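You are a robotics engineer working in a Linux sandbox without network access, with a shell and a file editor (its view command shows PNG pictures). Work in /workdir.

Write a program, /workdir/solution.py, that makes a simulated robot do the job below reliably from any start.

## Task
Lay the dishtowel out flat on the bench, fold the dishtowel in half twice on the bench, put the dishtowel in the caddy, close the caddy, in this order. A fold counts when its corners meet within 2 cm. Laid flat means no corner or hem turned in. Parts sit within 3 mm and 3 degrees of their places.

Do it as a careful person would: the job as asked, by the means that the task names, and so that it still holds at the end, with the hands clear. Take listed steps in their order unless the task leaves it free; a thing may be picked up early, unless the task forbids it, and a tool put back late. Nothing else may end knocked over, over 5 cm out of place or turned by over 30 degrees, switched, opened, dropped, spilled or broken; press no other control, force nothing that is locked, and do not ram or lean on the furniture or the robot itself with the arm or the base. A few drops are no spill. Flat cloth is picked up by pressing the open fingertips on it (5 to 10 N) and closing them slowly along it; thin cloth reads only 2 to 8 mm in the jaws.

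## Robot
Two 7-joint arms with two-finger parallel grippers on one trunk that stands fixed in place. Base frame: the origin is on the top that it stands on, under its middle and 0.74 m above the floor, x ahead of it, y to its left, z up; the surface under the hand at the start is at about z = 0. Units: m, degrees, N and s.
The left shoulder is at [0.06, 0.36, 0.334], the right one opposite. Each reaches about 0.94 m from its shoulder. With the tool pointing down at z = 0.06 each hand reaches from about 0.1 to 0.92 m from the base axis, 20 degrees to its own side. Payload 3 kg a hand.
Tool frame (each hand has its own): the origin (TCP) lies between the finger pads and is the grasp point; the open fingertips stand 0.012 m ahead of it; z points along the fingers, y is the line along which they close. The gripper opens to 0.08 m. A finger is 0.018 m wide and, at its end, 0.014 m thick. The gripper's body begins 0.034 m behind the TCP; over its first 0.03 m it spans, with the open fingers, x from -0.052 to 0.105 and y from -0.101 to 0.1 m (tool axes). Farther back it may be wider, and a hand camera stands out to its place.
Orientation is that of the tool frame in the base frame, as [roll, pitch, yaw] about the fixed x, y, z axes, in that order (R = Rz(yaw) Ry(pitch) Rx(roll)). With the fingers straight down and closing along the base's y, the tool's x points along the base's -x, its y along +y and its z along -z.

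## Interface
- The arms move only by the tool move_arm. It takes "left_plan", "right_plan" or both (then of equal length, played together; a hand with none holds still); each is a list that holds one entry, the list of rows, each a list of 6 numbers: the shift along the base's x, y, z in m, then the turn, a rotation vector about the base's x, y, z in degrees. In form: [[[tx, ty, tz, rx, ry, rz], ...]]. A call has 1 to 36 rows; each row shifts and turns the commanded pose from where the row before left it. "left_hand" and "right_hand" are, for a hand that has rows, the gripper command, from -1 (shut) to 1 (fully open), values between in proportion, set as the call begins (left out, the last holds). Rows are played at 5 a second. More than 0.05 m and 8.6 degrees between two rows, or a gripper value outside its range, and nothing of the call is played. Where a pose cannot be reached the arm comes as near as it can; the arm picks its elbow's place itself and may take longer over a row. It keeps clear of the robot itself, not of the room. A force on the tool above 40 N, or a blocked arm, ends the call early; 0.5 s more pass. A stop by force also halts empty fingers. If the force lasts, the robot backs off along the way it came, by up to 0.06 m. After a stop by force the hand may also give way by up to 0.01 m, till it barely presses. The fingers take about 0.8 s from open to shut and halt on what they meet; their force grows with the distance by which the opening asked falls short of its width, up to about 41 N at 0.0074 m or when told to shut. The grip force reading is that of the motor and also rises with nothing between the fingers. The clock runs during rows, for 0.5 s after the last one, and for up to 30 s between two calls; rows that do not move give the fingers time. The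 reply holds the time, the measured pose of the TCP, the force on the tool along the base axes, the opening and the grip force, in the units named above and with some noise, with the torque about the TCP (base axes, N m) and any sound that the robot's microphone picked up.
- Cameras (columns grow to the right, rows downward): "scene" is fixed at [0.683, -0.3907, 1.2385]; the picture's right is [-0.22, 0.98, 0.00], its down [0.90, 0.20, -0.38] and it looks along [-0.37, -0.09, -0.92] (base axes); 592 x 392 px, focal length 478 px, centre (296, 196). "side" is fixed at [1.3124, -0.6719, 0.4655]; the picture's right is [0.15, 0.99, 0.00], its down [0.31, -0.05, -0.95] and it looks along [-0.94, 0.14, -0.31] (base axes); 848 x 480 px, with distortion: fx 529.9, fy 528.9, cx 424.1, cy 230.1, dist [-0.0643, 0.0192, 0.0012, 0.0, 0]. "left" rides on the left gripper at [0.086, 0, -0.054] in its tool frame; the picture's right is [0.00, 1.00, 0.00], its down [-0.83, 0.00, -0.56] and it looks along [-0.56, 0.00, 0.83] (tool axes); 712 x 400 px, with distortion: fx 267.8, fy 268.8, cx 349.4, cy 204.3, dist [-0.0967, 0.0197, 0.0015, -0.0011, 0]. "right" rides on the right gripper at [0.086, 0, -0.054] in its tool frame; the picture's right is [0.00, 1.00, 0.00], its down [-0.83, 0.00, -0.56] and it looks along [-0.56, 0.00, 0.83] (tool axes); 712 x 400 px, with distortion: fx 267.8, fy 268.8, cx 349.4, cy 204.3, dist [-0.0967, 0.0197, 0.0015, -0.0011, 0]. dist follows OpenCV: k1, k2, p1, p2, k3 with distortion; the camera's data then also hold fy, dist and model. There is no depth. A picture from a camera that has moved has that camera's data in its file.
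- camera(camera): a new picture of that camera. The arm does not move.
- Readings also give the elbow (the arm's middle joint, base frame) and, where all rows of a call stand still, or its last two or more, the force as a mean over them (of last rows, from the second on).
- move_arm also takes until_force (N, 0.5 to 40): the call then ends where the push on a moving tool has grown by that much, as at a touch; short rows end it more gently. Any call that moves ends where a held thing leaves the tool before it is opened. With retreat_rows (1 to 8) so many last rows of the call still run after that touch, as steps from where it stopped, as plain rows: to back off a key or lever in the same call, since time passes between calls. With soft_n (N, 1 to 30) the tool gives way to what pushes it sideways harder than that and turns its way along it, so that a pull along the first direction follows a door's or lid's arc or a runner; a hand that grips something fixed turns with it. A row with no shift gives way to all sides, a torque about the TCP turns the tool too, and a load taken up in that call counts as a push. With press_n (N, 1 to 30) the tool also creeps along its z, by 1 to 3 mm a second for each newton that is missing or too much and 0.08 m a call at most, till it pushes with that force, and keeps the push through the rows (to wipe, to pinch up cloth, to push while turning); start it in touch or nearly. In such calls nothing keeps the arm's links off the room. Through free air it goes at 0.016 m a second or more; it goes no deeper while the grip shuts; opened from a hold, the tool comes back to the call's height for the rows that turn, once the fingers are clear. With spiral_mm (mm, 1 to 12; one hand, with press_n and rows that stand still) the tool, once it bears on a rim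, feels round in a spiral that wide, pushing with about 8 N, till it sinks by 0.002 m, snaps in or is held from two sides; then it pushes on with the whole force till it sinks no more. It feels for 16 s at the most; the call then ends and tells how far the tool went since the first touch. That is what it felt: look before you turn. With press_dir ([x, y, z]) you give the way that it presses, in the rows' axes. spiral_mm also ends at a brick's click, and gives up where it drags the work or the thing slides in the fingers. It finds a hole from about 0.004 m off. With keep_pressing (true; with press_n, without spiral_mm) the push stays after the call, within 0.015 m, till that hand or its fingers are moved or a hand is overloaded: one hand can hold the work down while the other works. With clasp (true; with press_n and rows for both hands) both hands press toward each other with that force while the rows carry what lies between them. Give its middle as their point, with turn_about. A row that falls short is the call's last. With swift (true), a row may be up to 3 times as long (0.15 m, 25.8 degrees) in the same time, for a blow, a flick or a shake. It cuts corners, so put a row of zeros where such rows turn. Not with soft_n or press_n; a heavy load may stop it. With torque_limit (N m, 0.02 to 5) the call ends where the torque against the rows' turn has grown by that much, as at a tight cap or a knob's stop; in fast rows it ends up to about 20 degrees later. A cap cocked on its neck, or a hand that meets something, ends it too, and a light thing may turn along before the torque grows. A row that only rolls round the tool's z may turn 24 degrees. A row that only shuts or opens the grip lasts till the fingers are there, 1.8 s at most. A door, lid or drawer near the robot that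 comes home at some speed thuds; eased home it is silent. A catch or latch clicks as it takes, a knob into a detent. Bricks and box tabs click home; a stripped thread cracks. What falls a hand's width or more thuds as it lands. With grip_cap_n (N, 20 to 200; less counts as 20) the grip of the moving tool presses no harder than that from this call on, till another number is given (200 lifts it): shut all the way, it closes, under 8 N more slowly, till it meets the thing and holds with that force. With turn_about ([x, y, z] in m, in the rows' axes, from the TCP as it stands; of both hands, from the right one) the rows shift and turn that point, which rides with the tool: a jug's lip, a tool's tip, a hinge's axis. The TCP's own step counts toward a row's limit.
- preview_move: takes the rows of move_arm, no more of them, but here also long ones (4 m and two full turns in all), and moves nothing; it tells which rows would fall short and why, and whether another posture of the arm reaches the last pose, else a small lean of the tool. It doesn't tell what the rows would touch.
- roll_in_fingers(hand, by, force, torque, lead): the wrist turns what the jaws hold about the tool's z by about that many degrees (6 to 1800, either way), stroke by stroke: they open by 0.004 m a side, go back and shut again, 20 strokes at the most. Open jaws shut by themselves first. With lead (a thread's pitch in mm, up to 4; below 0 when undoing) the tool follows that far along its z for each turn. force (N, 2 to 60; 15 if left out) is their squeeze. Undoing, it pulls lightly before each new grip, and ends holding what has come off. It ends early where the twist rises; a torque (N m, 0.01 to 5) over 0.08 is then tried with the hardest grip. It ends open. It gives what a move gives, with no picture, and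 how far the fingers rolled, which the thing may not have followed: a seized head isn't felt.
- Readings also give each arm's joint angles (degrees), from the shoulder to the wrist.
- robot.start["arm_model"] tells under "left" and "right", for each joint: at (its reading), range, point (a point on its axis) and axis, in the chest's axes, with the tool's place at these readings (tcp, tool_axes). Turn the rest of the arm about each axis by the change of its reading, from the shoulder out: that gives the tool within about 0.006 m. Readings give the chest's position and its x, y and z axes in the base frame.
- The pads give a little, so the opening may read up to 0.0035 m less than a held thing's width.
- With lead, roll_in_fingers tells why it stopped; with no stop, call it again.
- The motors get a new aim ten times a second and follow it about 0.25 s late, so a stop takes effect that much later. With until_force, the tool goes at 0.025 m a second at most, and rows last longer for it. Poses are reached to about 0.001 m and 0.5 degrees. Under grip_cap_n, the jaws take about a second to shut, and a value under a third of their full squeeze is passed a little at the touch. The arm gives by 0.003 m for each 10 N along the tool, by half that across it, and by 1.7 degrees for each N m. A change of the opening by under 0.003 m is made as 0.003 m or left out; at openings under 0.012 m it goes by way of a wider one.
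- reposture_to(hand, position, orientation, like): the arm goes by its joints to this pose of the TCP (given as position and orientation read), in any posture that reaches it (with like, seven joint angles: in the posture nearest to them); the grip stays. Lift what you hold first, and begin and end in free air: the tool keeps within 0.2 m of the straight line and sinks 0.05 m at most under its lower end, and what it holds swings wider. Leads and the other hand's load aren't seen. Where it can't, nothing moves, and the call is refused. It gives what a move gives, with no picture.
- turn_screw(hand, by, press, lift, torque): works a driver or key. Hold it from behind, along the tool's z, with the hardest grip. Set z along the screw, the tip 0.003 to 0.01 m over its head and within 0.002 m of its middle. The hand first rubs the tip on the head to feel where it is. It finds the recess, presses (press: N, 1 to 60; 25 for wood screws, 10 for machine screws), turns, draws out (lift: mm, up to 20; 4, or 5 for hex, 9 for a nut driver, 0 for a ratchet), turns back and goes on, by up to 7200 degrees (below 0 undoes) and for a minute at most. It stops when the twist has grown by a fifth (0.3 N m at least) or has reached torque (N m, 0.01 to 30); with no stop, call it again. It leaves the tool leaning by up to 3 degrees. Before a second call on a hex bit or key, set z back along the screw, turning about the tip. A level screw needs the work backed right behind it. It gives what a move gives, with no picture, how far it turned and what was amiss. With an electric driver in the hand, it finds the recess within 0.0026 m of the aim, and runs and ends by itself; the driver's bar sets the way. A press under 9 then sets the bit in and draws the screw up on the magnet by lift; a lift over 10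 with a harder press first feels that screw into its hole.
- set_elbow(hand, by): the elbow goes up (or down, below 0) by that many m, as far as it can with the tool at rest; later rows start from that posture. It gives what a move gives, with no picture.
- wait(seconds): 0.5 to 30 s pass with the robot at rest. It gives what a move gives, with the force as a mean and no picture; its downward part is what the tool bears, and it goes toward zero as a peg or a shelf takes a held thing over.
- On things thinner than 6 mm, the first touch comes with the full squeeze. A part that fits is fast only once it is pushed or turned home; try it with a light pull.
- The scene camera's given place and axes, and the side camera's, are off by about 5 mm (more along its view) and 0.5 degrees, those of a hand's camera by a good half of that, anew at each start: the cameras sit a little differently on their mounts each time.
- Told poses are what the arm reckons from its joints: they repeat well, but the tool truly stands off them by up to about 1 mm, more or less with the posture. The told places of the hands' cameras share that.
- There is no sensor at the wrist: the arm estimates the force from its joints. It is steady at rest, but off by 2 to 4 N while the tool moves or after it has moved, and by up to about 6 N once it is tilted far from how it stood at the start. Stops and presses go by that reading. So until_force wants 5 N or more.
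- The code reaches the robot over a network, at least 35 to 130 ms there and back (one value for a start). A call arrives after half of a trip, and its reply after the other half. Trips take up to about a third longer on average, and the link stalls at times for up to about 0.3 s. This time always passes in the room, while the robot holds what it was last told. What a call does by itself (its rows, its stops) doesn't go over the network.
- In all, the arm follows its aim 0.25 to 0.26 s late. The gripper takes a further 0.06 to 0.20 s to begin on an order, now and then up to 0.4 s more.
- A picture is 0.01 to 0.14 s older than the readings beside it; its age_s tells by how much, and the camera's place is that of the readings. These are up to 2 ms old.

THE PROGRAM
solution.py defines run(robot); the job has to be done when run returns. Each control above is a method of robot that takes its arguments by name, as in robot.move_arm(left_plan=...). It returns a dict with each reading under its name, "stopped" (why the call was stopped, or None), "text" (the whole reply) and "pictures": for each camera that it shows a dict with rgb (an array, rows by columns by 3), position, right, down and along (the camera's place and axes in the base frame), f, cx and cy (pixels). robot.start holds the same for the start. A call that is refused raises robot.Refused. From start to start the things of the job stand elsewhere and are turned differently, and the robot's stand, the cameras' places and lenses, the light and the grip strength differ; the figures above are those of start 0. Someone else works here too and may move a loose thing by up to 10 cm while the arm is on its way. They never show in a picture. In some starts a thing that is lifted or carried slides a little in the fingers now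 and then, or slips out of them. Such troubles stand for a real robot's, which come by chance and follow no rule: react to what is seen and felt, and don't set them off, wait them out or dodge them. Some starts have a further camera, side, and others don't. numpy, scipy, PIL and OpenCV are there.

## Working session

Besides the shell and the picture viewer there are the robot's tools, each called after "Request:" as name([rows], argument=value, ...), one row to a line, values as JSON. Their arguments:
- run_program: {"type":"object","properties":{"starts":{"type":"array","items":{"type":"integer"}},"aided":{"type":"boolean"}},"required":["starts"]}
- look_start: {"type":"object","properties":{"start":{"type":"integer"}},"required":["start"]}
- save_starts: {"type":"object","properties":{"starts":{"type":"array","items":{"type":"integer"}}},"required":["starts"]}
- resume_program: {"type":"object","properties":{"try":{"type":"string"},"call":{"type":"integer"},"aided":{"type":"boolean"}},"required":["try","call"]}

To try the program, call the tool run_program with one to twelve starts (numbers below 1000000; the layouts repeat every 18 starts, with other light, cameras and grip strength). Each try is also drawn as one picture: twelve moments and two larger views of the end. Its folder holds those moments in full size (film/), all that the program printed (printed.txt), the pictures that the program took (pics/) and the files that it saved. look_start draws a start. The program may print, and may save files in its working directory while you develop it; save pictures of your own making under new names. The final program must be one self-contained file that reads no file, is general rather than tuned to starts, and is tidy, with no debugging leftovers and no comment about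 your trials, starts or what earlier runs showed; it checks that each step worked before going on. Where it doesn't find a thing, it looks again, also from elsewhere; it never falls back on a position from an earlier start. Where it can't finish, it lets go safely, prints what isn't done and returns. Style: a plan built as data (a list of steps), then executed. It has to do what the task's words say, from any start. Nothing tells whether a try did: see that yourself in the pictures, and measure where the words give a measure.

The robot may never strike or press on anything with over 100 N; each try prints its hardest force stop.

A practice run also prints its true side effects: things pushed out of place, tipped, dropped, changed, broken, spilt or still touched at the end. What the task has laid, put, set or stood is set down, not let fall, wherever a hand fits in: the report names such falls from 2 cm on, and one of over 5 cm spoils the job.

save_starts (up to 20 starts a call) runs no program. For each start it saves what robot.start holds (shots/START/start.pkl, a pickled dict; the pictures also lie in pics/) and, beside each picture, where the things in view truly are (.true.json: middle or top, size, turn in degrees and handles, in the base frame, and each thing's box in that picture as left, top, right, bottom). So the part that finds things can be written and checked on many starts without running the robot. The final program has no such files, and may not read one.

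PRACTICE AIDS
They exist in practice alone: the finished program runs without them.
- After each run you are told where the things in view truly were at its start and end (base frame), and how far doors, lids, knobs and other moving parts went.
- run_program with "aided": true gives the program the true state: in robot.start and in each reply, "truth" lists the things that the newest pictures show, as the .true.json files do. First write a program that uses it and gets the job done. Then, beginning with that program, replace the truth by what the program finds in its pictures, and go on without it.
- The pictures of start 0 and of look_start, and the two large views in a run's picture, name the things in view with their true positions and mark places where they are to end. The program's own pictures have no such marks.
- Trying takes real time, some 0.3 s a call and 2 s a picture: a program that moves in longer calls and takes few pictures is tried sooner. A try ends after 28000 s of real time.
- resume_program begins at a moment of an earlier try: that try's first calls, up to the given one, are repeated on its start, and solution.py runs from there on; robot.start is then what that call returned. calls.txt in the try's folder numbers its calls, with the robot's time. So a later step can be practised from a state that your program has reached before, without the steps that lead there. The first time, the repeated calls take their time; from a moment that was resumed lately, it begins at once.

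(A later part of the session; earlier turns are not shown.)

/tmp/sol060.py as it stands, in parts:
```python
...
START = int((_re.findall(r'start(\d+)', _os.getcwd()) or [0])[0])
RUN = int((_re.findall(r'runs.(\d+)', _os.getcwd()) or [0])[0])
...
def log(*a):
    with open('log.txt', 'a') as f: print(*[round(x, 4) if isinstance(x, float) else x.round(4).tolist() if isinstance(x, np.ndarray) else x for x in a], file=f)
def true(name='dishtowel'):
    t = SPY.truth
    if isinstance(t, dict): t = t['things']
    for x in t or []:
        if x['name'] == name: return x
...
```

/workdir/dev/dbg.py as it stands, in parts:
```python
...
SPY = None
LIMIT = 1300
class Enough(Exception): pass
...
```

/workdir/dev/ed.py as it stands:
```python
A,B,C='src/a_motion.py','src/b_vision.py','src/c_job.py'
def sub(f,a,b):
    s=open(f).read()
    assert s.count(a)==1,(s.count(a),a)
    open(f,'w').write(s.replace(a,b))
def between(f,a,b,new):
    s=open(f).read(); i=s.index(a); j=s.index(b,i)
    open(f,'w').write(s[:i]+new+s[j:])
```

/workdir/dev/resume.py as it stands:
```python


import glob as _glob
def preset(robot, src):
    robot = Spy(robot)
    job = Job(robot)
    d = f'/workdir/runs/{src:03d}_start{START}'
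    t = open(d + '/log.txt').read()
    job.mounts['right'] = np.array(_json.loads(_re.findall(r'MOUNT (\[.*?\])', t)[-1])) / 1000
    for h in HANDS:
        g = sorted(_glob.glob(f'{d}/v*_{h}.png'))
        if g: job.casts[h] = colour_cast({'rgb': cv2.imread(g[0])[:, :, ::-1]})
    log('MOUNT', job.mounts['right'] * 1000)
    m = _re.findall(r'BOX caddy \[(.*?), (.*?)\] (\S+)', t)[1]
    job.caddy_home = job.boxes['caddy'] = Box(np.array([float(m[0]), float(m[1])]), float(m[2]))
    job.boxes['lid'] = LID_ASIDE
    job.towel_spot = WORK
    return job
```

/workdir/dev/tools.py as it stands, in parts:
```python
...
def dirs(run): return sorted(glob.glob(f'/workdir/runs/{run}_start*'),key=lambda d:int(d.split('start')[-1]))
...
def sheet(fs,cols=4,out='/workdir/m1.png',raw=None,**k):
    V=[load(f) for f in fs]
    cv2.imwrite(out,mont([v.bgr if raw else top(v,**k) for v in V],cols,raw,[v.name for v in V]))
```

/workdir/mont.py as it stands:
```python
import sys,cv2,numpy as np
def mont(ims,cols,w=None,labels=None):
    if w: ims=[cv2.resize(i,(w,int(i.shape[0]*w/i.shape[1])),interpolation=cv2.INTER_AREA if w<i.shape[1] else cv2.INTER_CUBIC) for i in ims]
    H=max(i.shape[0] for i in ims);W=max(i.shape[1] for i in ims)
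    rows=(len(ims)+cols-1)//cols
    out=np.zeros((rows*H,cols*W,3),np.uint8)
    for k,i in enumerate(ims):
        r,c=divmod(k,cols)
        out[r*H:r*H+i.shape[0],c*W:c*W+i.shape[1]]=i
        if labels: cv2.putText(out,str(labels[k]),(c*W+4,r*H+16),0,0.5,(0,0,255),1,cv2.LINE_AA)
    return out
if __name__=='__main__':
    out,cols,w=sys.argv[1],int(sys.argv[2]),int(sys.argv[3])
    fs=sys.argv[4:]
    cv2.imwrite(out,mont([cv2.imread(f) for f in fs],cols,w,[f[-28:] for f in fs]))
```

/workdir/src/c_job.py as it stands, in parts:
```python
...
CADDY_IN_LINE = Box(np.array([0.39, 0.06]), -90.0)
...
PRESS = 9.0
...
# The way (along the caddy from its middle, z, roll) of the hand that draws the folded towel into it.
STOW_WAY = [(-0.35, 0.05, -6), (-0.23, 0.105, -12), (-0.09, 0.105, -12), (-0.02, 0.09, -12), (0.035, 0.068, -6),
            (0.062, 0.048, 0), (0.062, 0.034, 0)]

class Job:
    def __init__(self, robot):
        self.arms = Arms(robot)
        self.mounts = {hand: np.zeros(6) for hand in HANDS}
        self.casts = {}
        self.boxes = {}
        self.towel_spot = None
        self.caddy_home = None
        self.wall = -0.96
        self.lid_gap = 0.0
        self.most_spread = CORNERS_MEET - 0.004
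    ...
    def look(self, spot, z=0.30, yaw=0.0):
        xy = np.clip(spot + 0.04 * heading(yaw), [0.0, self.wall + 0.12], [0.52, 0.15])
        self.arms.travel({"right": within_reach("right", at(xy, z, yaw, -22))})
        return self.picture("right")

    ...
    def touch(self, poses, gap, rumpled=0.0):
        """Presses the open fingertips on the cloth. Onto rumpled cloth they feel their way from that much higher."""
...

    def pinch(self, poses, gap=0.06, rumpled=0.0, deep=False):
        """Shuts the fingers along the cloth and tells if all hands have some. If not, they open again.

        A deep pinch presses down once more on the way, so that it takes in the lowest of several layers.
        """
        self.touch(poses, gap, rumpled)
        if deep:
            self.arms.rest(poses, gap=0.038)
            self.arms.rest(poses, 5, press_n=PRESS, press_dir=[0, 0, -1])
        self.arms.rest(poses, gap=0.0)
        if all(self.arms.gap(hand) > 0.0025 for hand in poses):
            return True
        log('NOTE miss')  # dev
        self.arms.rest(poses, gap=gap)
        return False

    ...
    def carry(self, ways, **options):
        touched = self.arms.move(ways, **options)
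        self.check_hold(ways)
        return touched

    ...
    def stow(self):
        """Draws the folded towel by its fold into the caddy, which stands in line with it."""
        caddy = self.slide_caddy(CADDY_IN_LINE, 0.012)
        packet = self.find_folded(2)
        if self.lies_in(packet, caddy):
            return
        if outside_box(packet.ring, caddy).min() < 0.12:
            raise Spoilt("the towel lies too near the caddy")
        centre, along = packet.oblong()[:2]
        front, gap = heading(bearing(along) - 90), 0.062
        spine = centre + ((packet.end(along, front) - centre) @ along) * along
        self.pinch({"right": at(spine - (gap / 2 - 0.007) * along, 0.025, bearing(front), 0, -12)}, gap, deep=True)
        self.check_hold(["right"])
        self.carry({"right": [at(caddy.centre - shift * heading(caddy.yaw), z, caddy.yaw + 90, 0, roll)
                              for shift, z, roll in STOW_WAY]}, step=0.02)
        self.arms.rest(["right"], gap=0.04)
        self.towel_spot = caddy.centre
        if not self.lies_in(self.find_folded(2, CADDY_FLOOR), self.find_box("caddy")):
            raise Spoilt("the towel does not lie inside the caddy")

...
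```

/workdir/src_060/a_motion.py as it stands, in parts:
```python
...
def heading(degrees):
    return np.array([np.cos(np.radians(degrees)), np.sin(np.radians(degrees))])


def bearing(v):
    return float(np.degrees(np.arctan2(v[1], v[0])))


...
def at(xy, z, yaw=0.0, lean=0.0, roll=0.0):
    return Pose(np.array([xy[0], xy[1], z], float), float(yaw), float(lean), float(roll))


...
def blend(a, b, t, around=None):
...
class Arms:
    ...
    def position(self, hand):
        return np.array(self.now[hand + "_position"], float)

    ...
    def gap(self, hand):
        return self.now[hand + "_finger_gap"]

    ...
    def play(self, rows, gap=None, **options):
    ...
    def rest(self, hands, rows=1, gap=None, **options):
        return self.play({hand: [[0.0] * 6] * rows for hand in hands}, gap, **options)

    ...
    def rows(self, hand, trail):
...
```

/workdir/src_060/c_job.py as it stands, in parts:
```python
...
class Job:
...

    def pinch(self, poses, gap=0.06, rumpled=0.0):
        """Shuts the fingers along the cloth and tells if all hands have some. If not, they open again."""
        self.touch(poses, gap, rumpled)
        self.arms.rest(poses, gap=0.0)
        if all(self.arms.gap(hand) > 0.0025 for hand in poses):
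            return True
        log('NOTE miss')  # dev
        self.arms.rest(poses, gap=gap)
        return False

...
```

```bash
cd /workdir && NOSTRIP=strip ./rl 61 80 | cut -c1-260; ls dev
```

```text
061_start142 {}{} 
    bench (455,-619,3) (5,-5,6) (0,-11,5) (-4,-3,17) S=11 top37
    caddy (456,-28,7) (8,2,6) (2,-1,10) (3,12,18) S=13 top41
062_start144 {}{} 
    bench (461,-625,3) (2,-2,7) (0,-8,12) (-10,69,47) S=78 top50
    caddy (456,-26,7) (0,-1,9) (-4,-2,14) (-4,10,23) S=12 top31
063_start142 {lift:1,way:((0,0.1),(0,0.235),(-0.13,0.225),(-0.1,0.19),(-0.05,0.125),(0.02,0.06),(0.06,0.035))}{} 
    bench (464,-591,20) (12,1,7) (-8,4,-13) (-11,12,-17) S=25 top45
    caddy (456,-15,17) (11,3,9) (-15,-38,-10) (-13,-30,-4) S=49 top38
064_start144 {lift:1,way:((0,0.1),(0,0.235),(-0.13,0.225),(-0.1,0.19),(-0.05,0.125),(0.02,0.06),(0.06,0.035)),gap:0.05}{gap:0.07,out:0.018,roll:-20} 
    bench (454,-607,7) (4,-3,9) (25,50,-2) (2,4,-4) S=57 top33
<run_path>.Trouble: stopped in row 1 (right hand): the force on the tool passed its limit at 40 N (the readings are from after the stop); the commanded pose is now the measured one
065_start142 {side:0.045}{gap:0.07,out:0.018,roll:-20} 
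    bench (458,-622,3) (5,-5,6) (-5,-17,7) (-4,-4,17) S=18 top38
    caddy (456,-54,7) (4,0,7) (-2,8,12) (3,23,18) S=23 top38
066_start144 {gap:0.045,roll:30,z:0.045}{still:3} 
    bench (460,-622,3) (3,-2,9) (-3,-5,14) (-3,7,24) S=12 top32
<run_path>.Trouble: stopped in row 1 (right hand): the held thing left the tool; the commanded pose is now the measured one
067_start142 {gap:0.045,roll:30,z:0.045,side:0.055}{gap:0.07,out:0.012} 
    bench (457,-620,3) (5,-4,7) (-4,-13,6) (-7,0,22) S=14 top44
    caddy (459,-30,7) (7,11,9) (2,6,11) (1,21,20) S=21 top42
068_start144 {away:((0.03,0.042,0),(0.055,0.05,0))}{still:3,gap:0.07} 
    bench (461,-626,3) (3,-2,8) (1,-7,13) (-6,2,24) S=11 top30
    caddy (462,-16,7) (2,3,9) (-1,3,15) (-2,16,22) S=16 top41
069_start142 {gap:0.05,roll:20,z:0.043,away:((0.03,0.042,0),(0.055,0.05,0))}{scoop:-22} 
    bench (456,-617,3) (4,-4,7) (-2,-13,4) (-6,-8,16) S=13 top36
    pinch z19.8 gap 14.7 F13.9
    caddy (448,-34,7) (5,2,7) (-4,-2,10) (-1,13,18) S=15 top38
070_start144 {gap:0.05,roll:20,z:0.043,away:((0.03,0.042,0),(0.055,0.05,0))}{scoop:-22} 
    bench (460,-628,3) (3,-2,8) (0,-9,13) (-3,0,25) S=9 top31
    pinch z21.2 gap 14.3 F5.4
    caddy (460,-28,7) (1,3,9) (-4,1,14) (-2,14,23) S=14 top34
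071_start142 {away:((0.03,0.042,0),(0.055,0.05,0))}{way:[(-0.35,0.05,-6),(-0.23,0.105,-12),(-0.09,0.105,-12),(-0.01,0.09,-12),(0.055,0.07,-6),(0.09,0.05,0),(0.092,0.036,0)]} 
    bench (456,-620,3) (5,-4,6) (-1,-10,5) (-4,-2,17) S=10 top37
    pinch z21.7 gap 16.3 F7.6
    caddy (456,-7,7) (9,3,6) (3,-2,9) (6,12,18) S=14 top41
072_start144 {away:((0.03,0.042,0),(0.055,0.05,0))}{way:[(-0.35,0.05,-6),(-0.23,0.105,-12),(-0.09,0.105,-12),(-0.01,0.09,-12),(0.055,0.07,-6),(0.09,0.05,0),(0.092,0.036,0)]} 
    bench (461,-627,3) (2,-2,7) (-1,-10,13) (-2,2,23) S=12 top31
    pinch z21.0 gap 14.4 F8.2
    caddy (462,-6,7) (2,1,9) (-2,-1,15) (-1,10,22) S=11 top40
073_start142 {gap:0.045,roll:30,z:0.045,away:((0.03,0.044,15),(0.055,0.055,0))}{out:0.009} 
    bench (457,-616,3) (5,-4,7) (-6,-17,2) (-8,-1,18) S=18 top44
    pinch z21.5 gap 17.0 F10.0
    caddy (451,-24,7) (7,6,6) (1,-8,5) (4,8,18) S=16 top40
074_start144 {gap:0.045,roll:30,z:0.045,away:((0.03,0.044,15),(0.055,0.055,0))}{out:0.009} 
    bench (460,-623,3) (2,-2,9) (-4,-5,14) (-4,6,23) S=11 top31
    pinch z20.6 gap 14.4 F5.0
    caddy (462,-21,7) (0,0,10) (-5,0,16) (-5,10,24) S=11 top35
075_start142 {gap:0.05,roll:20,z:0.043,away:((0.03,0.042,0),(0.055,0.05,0))}{gap:0.065,roll:-9,out:0.005} 
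    bench (455,-617,3) (5,-4,7) (-2,-13,4) (-6,-7,16) S=13 top36
    pinch z21.2 gap 14.4 F13.1
    caddy (454,-36,7) (6,13,8) (-2,7,8) (0,19,18) S=19 top42
076_start144 {gap:0.05,roll:20,z:0.043,away:((0.03,0.042,0),(0.055,0.05,0))}{gap:0.065,roll:-9,out:0.005} 
    bench (461,-623,3) (3,-2,7) (-3,-17,12) (-5,-8,24) S=17 top35
    pinch z20.4 gap 14.3 F10.6
    caddy (462,-7,7) (1,-1,7) (-4,-15,15) (-5,-5,24) S=16 top39
077_start142 {away:((0.03,0.042,0),(0.055,0.05,0)),lat:-0.003}{way:[(-0.35,0.05,-6),(-0.23,0.105,-12),(-0.09,0.105,-12),(-0.01,0.09,-12),(0.055,0.07,-6),(0.09,0.05,0),(0.091,0.04,0),(0.08,0.034,0)],out:0.007} 
    bench (456,-619,3) (5,-4,6) (0,-12,4) (-4,-5,17) S=12 top36
    pinch z21.4 gap 15.0 F9.7
    caddy (455,-12,7) (3,4,5) (-1,-2,7) (1,8,17) S=10 top46
078_start144 {away:((0.03,0.042,0),(0.055,0.05,0)),lat:-0.003}{way:[(-0.35,0.05,-6),(-0.23,0.105,-12),(-0.09,0.105,-12),(-0.01,0.09,-12),(0.055,0.07,-6),(0.09,0.05,0),(0.091,0.04,0),(0.08,0.034,0)],out:0.007} 
    bench (460,-625,3) (3,-2,7) (3,-8,13) (-3,1,24) S=11 top30
    pinch z20.7 gap 11.8 F9.0
    caddy (458,-30,9) (2,20,6) (1,17,13) (0,28,21) S=28 top38
079_start142 {away:((0.03,0.042,0),(0.055,0.05,0)),lat:-0.003,over:0.009}{way:[(-0.35,0.05,-6),(-0.23,0.105,-12),(-0.09,0.105,-12),(-0.01,0.09,-12),(0.055,0.07,-6),(0.09,0.05,0),(0.091,0.04,0),(0.08,0.034,0)],gap:0.05,o 
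    bench (455,-619,3) (5,-4,5) (1,-10,7) (-1,-1,18) S=10 top37
    pinch z21.8 gap 13.8 F6.2
    caddy (451,-46,7) (1,13,7) (-6,9,9) (-3,21,18) S=21 top39
080_start144 {away:((0.03,0.042,0),(0.055,0.05,0)),lat:-0.003,over:0.009}{way:[(-0.35,0.05,-6),(-0.23,0.105,-12),(-0.09,0.105,-12),(-0.01,0.09,-12),(0.055,0.07,-6),(0.09,0.05,0),(0.091,0.04,0),(0.08,0.034,0)],gap:0.05,o 
    bench (460,-625,3) (3,-2,7) (3,-7,13) (-3,2,24) S=11 top30
    pinch z21.1 gap 16.7 F8.1
    caddy (455,-20,7) (0,-1,8) (1,-1,14) (2,13,23) S=14 top43
closeups.py
core.py
corners.py
cu.py
dbg.py
e1.py
e10.py
e11.py
e2.py
e3.py
e4.py
e5.py
e6.py
e7.py
e8.py
e9.py
ed.py
geo.py
kin.py
lays.py
lib0.py
p1.py
resume.py
sp.py
tools.py
v.py
x1.py
x2.py
x3.py
x4.py
x5.py
x6.py
x7.py
x8.py
xs.py
```

```bash
cd /workdir && cat > dev/x9.py <<'EOF'

def rel(tag):
    C = np.array(true()['own_corners']) * 1000
    P = C[{142: [1, 2, 3, 0], 144: [2, 1, 0, 3]}[START]]; f = lambda p: '(%d,%d,%d)' % tuple(p.round())
    log('REL', tag, f(P[0]), *[f(p - P[0]) for p in P[1:]], 'S=%.0f' % np.linalg.norm(P[:, None, :2] - P[:, :2], axis=2).max(), 'top%d' % (true()['top_z'] * 1000))
SPINE = {142: ([0.3894, -0.525], [0.0269, 0.9996], [0.392, -0.443], 0.024), 144: ([0.3892, -0.5295], [0.0038, 1.0], [0.39, -0.449], 0.024)}
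def stow(job, gap=0.062, out=0.007, roll=-12, stages=(), side=0.0, open_to=None, end=0.062, press=PRESS, last=0, z=0.025, zend=0.034):
    caddy = CADDY_IN_LINE
    along = np.array(SPINE[START][1]); front = heading(bearing(along) - 90)
    spine = np.array(SPINE[START][2]) + 0.0245 * along + side * front
    pose = at(spine - (gap / 2 - out) * along, z, bearing(front), 0, roll)
    job.touch({'right': pose}, gap); note = 'z%.1f' % (job.arms.position('right')[2] * 1000)
    for g, r in stages:
        job.arms.rest(['right'], gap=g); p = job.arms.pose('right')
        job.arms.play({'right': job.arms.rows('right', [blend(p, p._replace(roll=r), t) for t in (.33, .66, 1, 1, 1)])}, press_n=press, press_dir=[0, 0, -1])
        note += ' z%.1f' % (job.arms.position('right')[2] * 1000)
    job.arms.rest(['right'], gap=0.0)
    note += ' gap %.1f' % (job.arms.gap('right') * 1000)
    d = gap - out - 0.055 + 0.062 - end
    way = [(-0.35, 0.05, -6), (-0.23, 0.105, -12), (-0.09, 0.105, -12), (-0.02 - d, 0.09, -12), (0.035 - d, 0.068, -6), (0.062 - d, 0.048, last), (0.062 - d, zend, last)]
    job.carry({"right": [at(caddy.centre - s * heading(caddy.yaw) + side * heading(0), z, caddy.yaw + 90, 0, r) for s, z, r in way]}, step=0.02)
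    note += '>%.1f' % (job.arms.gap('right') * 1000)
    job.arms.rest(["right"], gap=open_to or gap - 0.02)
    job.look(caddy.centre, 0.25); rel(note)
def run(robot):
    job = preset(robot, 60); job.boxes['caddy'] = CADDY_IN_LINE
    log('NOTE', V[RUN]); stow(job, **V[RUN])
EOF
cat > dev/v.py <<'EOF'
V1 = dict(gap=.078, out=.005, roll=-10, stages=((.045, -16),))
V2 = dict(gap=.078, out=.005, roll=-10)
V = {93: V1, 94: V1, 95: V2, 96: V2, 97: dict(V1, side=.005, out=.007), 98: dict(V1, side=-.005, out=.003)}
EOF
./build "dev/resume.py dev/x9.py dev/v.py"
```

```text
 1268  7366 64331 solution.py
```

Request:
resume_program(try="089_start142", call=159, aided=true)

```text
start 142: the program ran to its end; ended at 333 s after 12 calls; force stops 0; side effects: none; picture: runs/093_start142/film.png
truly, at the start (base frame, m): dishtowel middle [0.065, -0.84, 0.019], its own corners [[0.097, -0.911, 0.003], [0.153, -0.746, 0.003], [-0.04, -0.764, 0.003], [-0.018, -0.975, 0.004]], 31% lying open; bench top [0.152, -0.335, 0.0], turned 90.0 degrees; towel box top [0.342, -0.04, 0.004], turned 90.0 degrees; caddy lid middle [0.361, -0.727, 0.018], turned 7.0 degrees; caddy middle [0.342, -0.04, 0.028], turned 90.0 degrees
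truly, at the end (base frame, m): dishtowel middle [0.389, 0.05, 0.017], its own corners [[0.453, -0.043, 0.025], [0.451, -0.052, 0.007], [0.456, -0.052, 0.013], [0.453, -0.056, 0.017]], 24% lying open; bench top [0.152, -0.335, 0.0], turned 90.0 degrees; towel box top [0.391, 0.06, 0.004], turned 0.0 degrees; caddy lid middle [0.4, -0.81, 0.018], turned 90.0 degrees; caddy middle [0.391, 0.06, 0.028], turned 0.0 degrees
```

Request:
resume_program(try="090_start144", call=174, aided=true)

```text
start 144: the program ran to its end; ended at 387 s after 13 calls; force stops 0; side effects: none; picture: runs/094_start144/film.png
truly, at the start (base frame, m): dishtowel middle [0.088, -0.811, 0.018], its own corners [[0.085, -0.896, 0.003], [0.211, -0.769, 0.003], [0.028, -0.698, 0.003], [-0.042, -0.906, 0.004]], 32% lying open; bench top [0.152, -0.335, 0.0], turned 90.0 degrees; towel box top [0.342, -0.04, 0.004], turned 90.0 degrees; caddy lid middle [0.385, -0.894, 0.018], turned 159.0 degrees; caddy middle [0.342, -0.04, 0.028], turned 90.0 degrees
truly, at the end (base frame, m): dishtowel middle [0.392, 0.052, 0.017], its own corners [[0.457, -0.051, 0.021], [0.458, -0.05, 0.015], [0.459, -0.048, 0.007], [0.457, -0.04, 0.029]], 24% lying open; bench top [0.152, -0.335, 0.0], turned 90.0 degrees; towel box top [0.389, 0.059, 0.004], turned 0.0 degrees; caddy lid middle [0.385, -0.894, 0.018], turned 159.0 degrees; caddy middle [0.389, 0.059, 0.028], turned 0.0 degrees
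```

Request:
resume_program(try="089_start142", call=159, aided=true)

```text
start 142: the program ran to its end; ended at 329 s after 10 calls; force stops 0; side effects: none; picture: runs/095_start142/film.png
truly, at the start (base frame, m): dishtowel middle [0.065, -0.84, 0.019], its own corners [[0.097, -0.911, 0.003], [0.153, -0.746, 0.003], [-0.04, -0.764, 0.003], [-0.018, -0.975, 0.004]], 31% lying open; bench top [0.152, -0.335, 0.0], turned 90.0 degrees; towel box top [0.342, -0.04, 0.004], turned 90.0 degrees; caddy lid middle [0.361, -0.727, 0.018], turned 7.0 degrees; caddy middle [0.342, -0.04, 0.028], turned 90.0 degrees
truly, at the end (base frame, m): dishtowel middle [0.389, 0.051, 0.017], its own corners [[0.458, -0.038, 0.025], [0.454, -0.047, 0.007], [0.46, -0.048, 0.012], [0.458, -0.05, 0.017]], 25% lying open; bench top [0.152, -0.335, 0.0], turned 90.0 degrees; towel box top [0.391, 0.06, 0.004], turned 0.0 degrees; caddy lid middle [0.4, -0.81, 0.018], turned 90.0 degrees; caddy middle [0.391, 0.06, 0.028], turned 0.0 degrees
```

Request:
resume_program(try="090_start144", call=174, aided=true)

```text
start 144: the program ran to its end; ended at 385 s after 11 calls; force stops 0; side effects: none; picture: runs/096_start144/film.png
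truly, at the start (base frame, m): dishtowel middle [0.088, -0.811, 0.018], its own corners [[0.085, -0.896, 0.003], [0.211, -0.769, 0.003], [0.028, -0.698, 0.003], [-0.042, -0.906, 0.004]], 32% lying open; bench top [0.152, -0.335, 0.0], turned 90.0 degrees; towel box top [0.342, -0.04, 0.004], turned 90.0 degrees; caddy lid middle [0.385, -0.894, 0.018], turned 159.0 degrees; caddy middle [0.342, -0.04, 0.028], turned 90.0 degrees
truly, at the end (base frame, m): dishtowel middle [0.39, 0.053, 0.017], its own corners [[0.455, -0.052, 0.021], [0.457, -0.049, 0.015], [0.458, -0.046, 0.007], [0.455, -0.04, 0.029]], 24% lying open; bench top [0.152, -0.335, 0.0], turned 90.0 degrees; towel box top [0.389, 0.059, 0.004], turned 0.0 degrees; caddy lid middle [0.385, -0.894, 0.018], turned 159.0 degrees; caddy middle [0.389, 0.059, 0.028], turned 0.0 degrees
```

Request:
resume_program(try="089_start142", call=159, aided=true)

```text
start 142: the program ran to its end; ended at 331 s after 12 calls; force stops 0; side effects: none; picture: runs/097_start142/film.png
truly, at the start (base frame, m): dishtowel middle [0.065, -0.84, 0.019], its own corners [[0.097, -0.911, 0.003], [0.153, -0.746, 0.003], [-0.04, -0.764, 0.003], [-0.018, -0.975, 0.004]], 31% lying open; bench top [0.152, -0.335, 0.0], turned 90.0 degrees; towel box top [0.342, -0.04, 0.004], turned 90.0 degrees; caddy lid middle [0.361, -0.727, 0.018], turned 7.0 degrees; caddy middle [0.342, -0.04, 0.028], turned 90.0 degrees
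truly, at the end (base frame, m): dishtowel middle [0.392, 0.053, 0.017], its own corners [[0.463, -0.034, 0.025], [0.46, -0.043, 0.007], [0.468, -0.042, 0.012], [0.464, -0.046, 0.016]], 24% lying open; bench top [0.152, -0.335, 0.0], turned 90.0 degrees; towel box top [0.391, 0.06, 0.004], turned 0.0 degrees; caddy lid middle [0.4, -0.81, 0.018], turned 90.0 degrees; caddy middle [0.391, 0.06, 0.028], turned 0.0 degrees
```

Request:
resume_program(try="090_start144", call=174, aided=true)

```text
start 144: the program ran to its end; ended at 387 s after 13 calls; force stops 0; side effects: none; picture: runs/098_start144/film.png
truly, at the start (base frame, m): dishtowel middle [0.088, -0.811, 0.018], its own corners [[0.085, -0.896, 0.003], [0.211, -0.769, 0.003], [0.028, -0.698, 0.003], [-0.042, -0.906, 0.004]], 32% lying open; bench top [0.152, -0.335, 0.0], turned 90.0 degrees; towel box top [0.342, -0.04, 0.004], turned 90.0 degrees; caddy lid middle [0.385, -0.894, 0.018], turned 159.0 degrees; caddy middle [0.342, -0.04, 0.028], turned 90.0 degrees
truly, at the end (base frame, m): dishtowel middle [0.392, 0.051, 0.017], its own corners [[0.458, -0.052, 0.022], [0.458, -0.051, 0.015], [0.459, -0.048, 0.007], [0.458, -0.041, 0.03]], 24% lying open; bench top [0.152, -0.335, 0.0], turned 90.0 degrees; towel box top [0.389, 0.059, 0.004], turned 0.0 degrees; caddy lid middle [0.385, -0.894, 0.018], turned 159.0 degrees; caddy middle [0.389, 0.059, 0.028], turned 0.0 degrees
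```

```bash
cd /workdir && ./rl 93 98
```

```text
093_start142 {gap:0.078,out:0.005,roll:-10,stages:((0.045,-16),)} 
    z21.5 z21.6 gap 19.2>15.4 (451,-52,7) (5,0,6) (2,-4,10) (2,9,18) S=13 top42
094_start144 {gap:0.078,out:0.005,roll:-10,stages:((0.045,-16),)} 
    z20.3 z21.1 gap 14.1>12.9 (459,-48,7) (-1,-2,8) (-2,-3,14) (-2,8,22) S=11 top48
095_start142 {gap:0.078,out:0.005,roll:-10} 
    z20.9 gap 14.4>13.8 (454,-47,7) (6,-1,5) (4,-3,10) (4,9,18) S=12 top47
096_start144 {gap:0.078,out:0.005,roll:-10} 
    z20.6 gap 13.5>12.7 (458,-46,7) (-1,-3,8) (-3,-6,14) (-3,6,22) S=12 top47
097_start142 {gap:0.078,out:0.007,roll:-10,stages:((0.045,-16),),side:0.005} 
    z21.2 z21.6 gap 15.0>13.8 (460,-43,7) (8,1,5) (4,-3,9) (3,9,18) S=12 top45
098_start144 {gap:0.078,out:0.003,roll:-10,stages:((0.045,-16),),side:-0.005} 
    z21.0 z21.3 gap 17.5>16.1 (459,-48,7) (-1,-3,8) (-1,-4,15) (-1,7,23) S=11 top43
```

```bash
cd /workdir && cat > dev/xr.py <<'EOF'
exec(open('/workdir/dev/tools.py').read())
a,b=int(sys.argv[1]),int(sys.argv[2])
fs=[sorted(glob.glob(d+'/v*_right.png'))[-1] for r in range(a,b+1) for d in dirs('%03d'%r)]
sheet(fs,3,box=(.28,.50,-.09,.21),cell=.0007,z=.025)
EOF
python3 dev/xr.py 93 98
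```

```text
(no output)
```

View /workdir/m1.png

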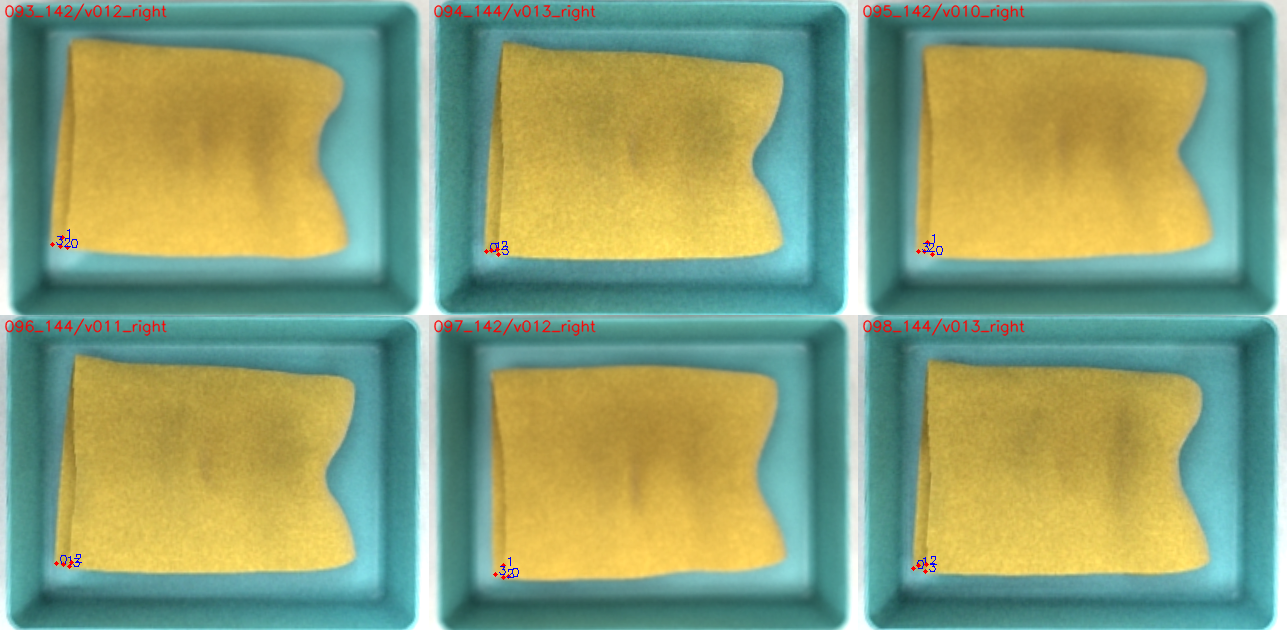

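```bash
cd /workdir && sed -i 's/(0.062 - d, 0.048, last), (0.062 - d, zend, last)\]/(0.062 - d, max(zend, 0.048), last), (0.062 - d, zend, last)]/' dev/x9.py && cat > dev/v.py <<'EOF'
V2 = dict(gap=.078, out=.005, roll=-10, open_to=.07, end=.07)
V = {99: dict(V2, zend=.048), 100: dict(V2, zend=.048), 101: dict(V2, zend=.058), 102: dict(V2, zend=.058, last=10),
     103: dict(V2, gap=.071, roll=-11, zend=.045, end=.066), 104: dict(V2, gap=.071, roll=-11, zend=.045, end=.066)}
EOF
./build "dev/resume.py dev/x9.py dev/v.py"
```

```text
 1268  7371 64427 solution.py
```

Request:
resume_program(try="089_start142", call=159, aided=true)

```text
start 142: the program ran to its end; ended at 329 s after 10 calls; force stops 0; side effects: none; picture: runs/099_start142/film.png
truly, at the start (base frame, m): dishtowel middle [0.065, -0.84, 0.019], its own corners [[0.097, -0.911, 0.003], [0.153, -0.746, 0.003], [-0.04, -0.764, 0.003], [-0.018, -0.975, 0.004]], 31% lying open; bench top [0.152, -0.335, 0.0], turned 90.0 degrees; towel box top [0.342, -0.04, 0.004], turned 90.0 degrees; caddy lid middle [0.361, -0.727, 0.018], turned 7.0 degrees; caddy middle [0.342, -0.04, 0.028], turned 90.0 degrees
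truly, at the end (base frame, m): dishtowel middle [0.39, 0.064, 0.017], its own corners [[0.453, -0.032, 0.025], [0.452, -0.041, 0.007], [0.457, -0.041, 0.013], [0.452, -0.045, 0.017]], 25% lying open; bench top [0.152, -0.335, 0.0], turned 90.0 degrees; towel box top [0.391, 0.06, 0.004], turned 0.0 degrees; caddy lid middle [0.4, -0.81, 0.018], turned 90.0 degrees; caddy middle [0.391, 0.06, 0.028], turned 0.0 degrees
```

Request:
resume_program(try="090_start144", call=174, aided=true)

```text
start 144: the program ran to its end; ended at 384 s after 11 calls; force stops 0; side effects: none; picture: runs/100_start144/film.png
truly, at the start (base frame, m): dishtowel middle [0.088, -0.811, 0.018], its own corners [[0.085, -0.896, 0.003], [0.211, -0.769, 0.003], [0.028, -0.698, 0.003], [-0.042, -0.906, 0.004]], 32% lying open; bench top [0.152, -0.335, 0.0], turned 90.0 degrees; towel box top [0.342, -0.04, 0.004], turned 90.0 degrees; caddy lid middle [0.385, -0.894, 0.018], turned 159.0 degrees; caddy middle [0.342, -0.04, 0.028], turned 90.0 degrees
truly, at the end (base frame, m): dishtowel middle [0.391, 0.065, 0.016], its own corners [[0.455, -0.042, 0.021], [0.457, -0.041, 0.015], [0.459, -0.038, 0.007], [0.456, -0.03, 0.029]], 25% lying open; bench top [0.152, -0.335, 0.0], turned 90.0 degrees; towel box top [0.389, 0.059, 0.004], turned 0.0 degrees; caddy lid middle [0.385, -0.894, 0.018], turned 159.0 degrees; caddy middle [0.389, 0.059, 0.028], turned 0.0 degrees
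```

Request:
resume_program(try="089_start142", call=159, aided=true)

```text
start 142: the program ran to its end; ended at 330 s after 10 calls; force stops 0; side effects: none; picture: runs/101_start142/film.png
truly, at the start (base frame, m): dishtowel middle [0.065, -0.84, 0.019], its own corners [[0.097, -0.911, 0.003], [0.153, -0.746, 0.003], [-0.04, -0.764, 0.003], [-0.018, -0.975, 0.004]], 31% lying open; bench top [0.152, -0.335, 0.0], turned 90.0 degrees; towel box top [0.342, -0.04, 0.004], turned 90.0 degrees; caddy lid middle [0.361, -0.727, 0.018], turned 7.0 degrees; caddy middle [0.342, -0.04, 0.028], turned 90.0 degrees
truly, at the end (base frame, m): dishtowel middle [0.389, 0.068, 0.016], its own corners [[0.459, -0.026, 0.025], [0.454, -0.035, 0.007], [0.46, -0.036, 0.012], [0.458, -0.038, 0.017]], 27% lying open; bench top [0.152, -0.335, 0.0], turned 90.0 degrees; towel box top [0.391, 0.06, 0.004], turned 0.0 degrees; caddy lid middle [0.4, -0.81, 0.018], turned 90.0 degrees; caddy middle [0.391, 0.06, 0.028], turned 0.0 degrees
```

Request:
resume_program(try="090_start144", call=174, aided=true)

```text
start 144: the program ran to its end; ended at 384 s after 11 calls; force stops 0; side effects: none; picture: runs/102_start144/film.png
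truly, at the start (base frame, m): dishtowel middle [0.088, -0.811, 0.018], its own corners [[0.085, -0.896, 0.003], [0.211, -0.769, 0.003], [0.028, -0.698, 0.003], [-0.042, -0.906, 0.004]], 32% lying open; bench top [0.152, -0.335, 0.0], turned 90.0 degrees; towel box top [0.342, -0.04, 0.004], turned 90.0 degrees; caddy lid middle [0.385, -0.894, 0.018], turned 159.0 degrees; caddy middle [0.342, -0.04, 0.028], turned 90.0 degrees
truly, at the end (base frame, m): dishtowel middle [0.391, 0.073, 0.016], its own corners [[0.457, -0.034, 0.021], [0.458, -0.032, 0.015], [0.46, -0.029, 0.007], [0.457, -0.022, 0.029]], 25% lying open; bench top [0.152, -0.335, 0.0], turned 90.0 degrees; towel box top [0.389, 0.059, 0.004], turned 0.0 degrees; caddy lid middle [0.385, -0.894, 0.018], turned 159.0 degrees; caddy middle [0.389, 0.059, 0.028], turned 0.0 degrees
```

Request:
resume_program(try="089_start142", call=159, aided=true)

```text
start 142: the program ran to its end; ended at 331 s after 10 calls; force stops 0; side effects: none; picture: runs/103_start142/film.png
truly, at the start (base frame, m): dishtowel middle [0.065, -0.84, 0.019], its own corners [[0.097, -0.911, 0.003], [0.153, -0.746, 0.003], [-0.04, -0.764, 0.003], [-0.018, -0.975, 0.004]], 31% lying open; bench top [0.152, -0.335, 0.0], turned 90.0 degrees; towel box top [0.342, -0.04, 0.004], turned 90.0 degrees; caddy lid middle [0.361, -0.727, 0.018], turned 7.0 degrees; caddy middle [0.342, -0.04, 0.028], turned 90.0 degrees
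truly, at the end (base frame, m): dishtowel middle [0.386, 0.067, 0.017], its own corners [[0.45, -0.029, 0.025], [0.444, -0.039, 0.007], [0.448, -0.04, 0.012], [0.447, -0.042, 0.018]], 25% lying open; bench top [0.152, -0.335, 0.0], turned 90.0 degrees; towel box top [0.391, 0.06, 0.004], turned 0.0 degrees; caddy lid middle [0.4, -0.81, 0.018], turned 90.0 degrees; caddy middle [0.391, 0.06, 0.028], turned 0.0 degrees
```

Request:
resume_program(try="090_start144", call=174, aided=true)

```text
start 144: the program ran to its end; ended at 385 s after 11 calls; force stops 0; side effects: none; picture: runs/104_start144/film.png
truly, at the start (base frame, m): dishtowel middle [0.088, -0.811, 0.018], its own corners [[0.085, -0.896, 0.003], [0.211, -0.769, 0.003], [0.028, -0.698, 0.003], [-0.042, -0.906, 0.004]], 32% lying open; bench top [0.152, -0.335, 0.0], turned 90.0 degrees; towel box top [0.342, -0.04, 0.004], turned 90.0 degrees; caddy lid middle [0.385, -0.894, 0.018], turned 159.0 degrees; caddy middle [0.342, -0.04, 0.028], turned 90.0 degrees
truly, at the end (base frame, m): dishtowel middle [0.39, 0.068, 0.016], its own corners [[0.456, -0.039, 0.021], [0.457, -0.037, 0.014], [0.456, -0.037, 0.007], [0.455, -0.029, 0.03]], 25% lying open; bench top [0.152, -0.335, 0.0], turned 90.0 degrees; towel box top [0.389, 0.059, 0.004], turned 0.0 degrees; caddy lid middle [0.385, -0.894, 0.018], turned 159.0 degrees; caddy middle [0.389, 0.059, 0.028], turned 0.0 degrees
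```

```bash
cd /workdir && ./rl 99 104; python3 dev/xr.py 99 104
```

```text
099_start142 {gap:0.078,out:0.005,roll:-10,open_to:0.07,end:0.07,zend:0.048} 
    z21.4 gap 15.4>14.4 (452,-41,7) (5,0,6) (0,-4,10) (1,9,18) S=13 top42
100_start144 {gap:0.078,out:0.005,roll:-10,open_to:0.07,end:0.07,zend:0.048} 
    z20.8 gap 14.1>13.1 (459,-38,7) (-2,-3,8) (-4,-4,14) (-3,8,22) S=12 top40
101_start142 {gap:0.078,out:0.005,roll:-10,open_to:0.07,end:0.07,zend:0.058} 
    z20.9 gap 14.4>13.8 (454,-35,7) (6,-1,5) (4,-3,10) (5,9,18) S=12 top41
102_start144 {gap:0.078,out:0.005,roll:-10,open_to:0.07,end:0.07,zend:0.058,last:10} 
    z20.8 gap 14.1>12.9 (460,-29,7) (-2,-3,8) (-3,-5,14) (-3,7,22) S=12 top38
103_start142 {gap:0.071,out:0.005,roll:-11,open_to:0.07,end:0.066,zend:0.045} 
    z21.1 gap 15.0>14.1 (444,-39,7) (4,-1,5) (3,-3,11) (6,10,18) S=13 top44
104_start144 {gap:0.071,out:0.005,roll:-11,open_to:0.07,end:0.066,zend:0.045} 
    z21.0 gap 14.1>12.0 (456,-37,7) (1,0,7) (0,-2,14) (-1,8,23) S=10 top40
```

View /workdir/m1.png

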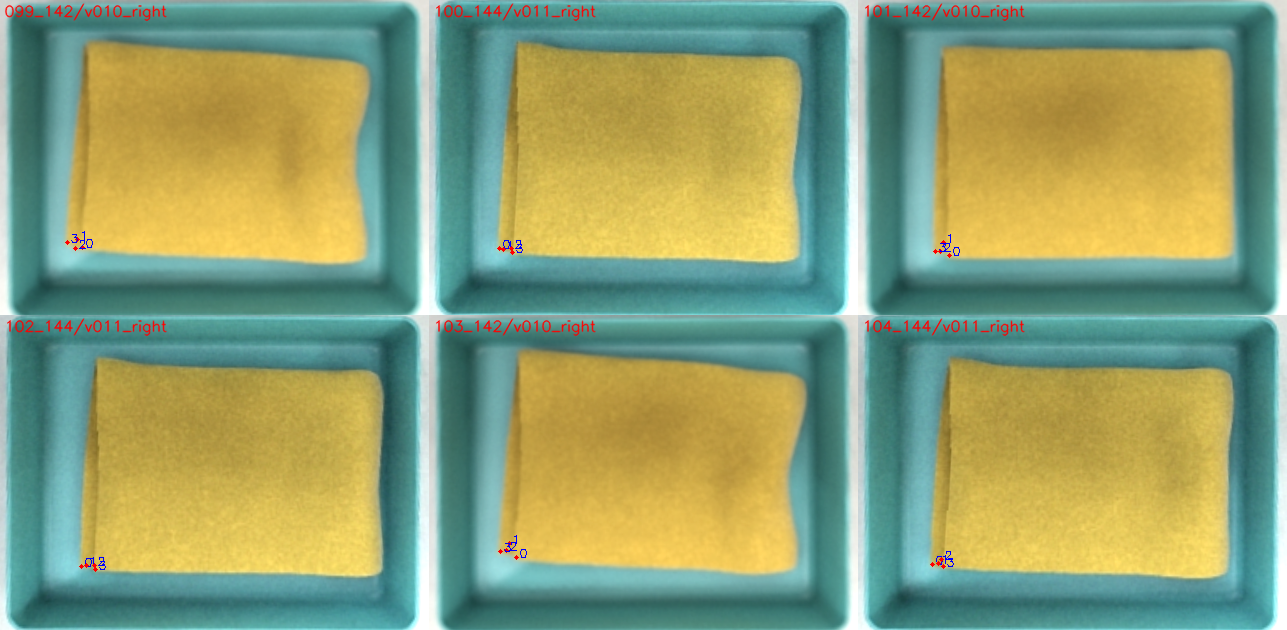

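```bash
cd /workdir && cat > /tmp/e.py <<'EOF'
exec(open('dev/ed.py').read())
between(C,'STOW_WAY = [','\n\nclass Job','''STOW_WAY = [(-0.35, 0.05, -6), (-0.23, 0.105, -12), (-0.09, 0.105, -12), (-0.035, 0.09, -12), (0.02, 0.068, -6),
            (0.047, 0.058, 5)]
''')
between(C,'    def pinch(self','        self.arms.rest(poses, gap=0.0)','''    def pinch(self, poses, gap=0.06, rumpled=0.0):
        """Shuts the fingers along the cloth and tells if all hands have some. If not, they open again."""
        self.touch(poses, gap, rumpled)
''')
sub(C,'''        front, gap = heading(bearing(along) - 90), 0.062
''','''        # Only a wide pinch gathers a loop high enough to take in the lowest layer too.
        front, gap = heading(bearing(along) - 90), 0.078
''')
sub(C,'''(gap / 2 - 0.007) * along, 0.025, bearing(front), 0, -12)}, gap, deep=True)''','''(gap / 2 - 0.005) * along, 0.025, bearing(front), 0, -10)}, gap)''')
sub(C,'''        self.arms.rest(["right"], gap=0.04)
        self.towel_spot = caddy.centre''','''        self.arms.rest(["right"], gap=0.07)
        self.towel_spot = caddy.centre''')
EOF
python3 /tmp/e.py && sed -i 's/^LIMIT = 1300/LIMIT = 2500/' dev/dbg.py && ./build
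```

```text
 1215  6979 61225 solution.py
```

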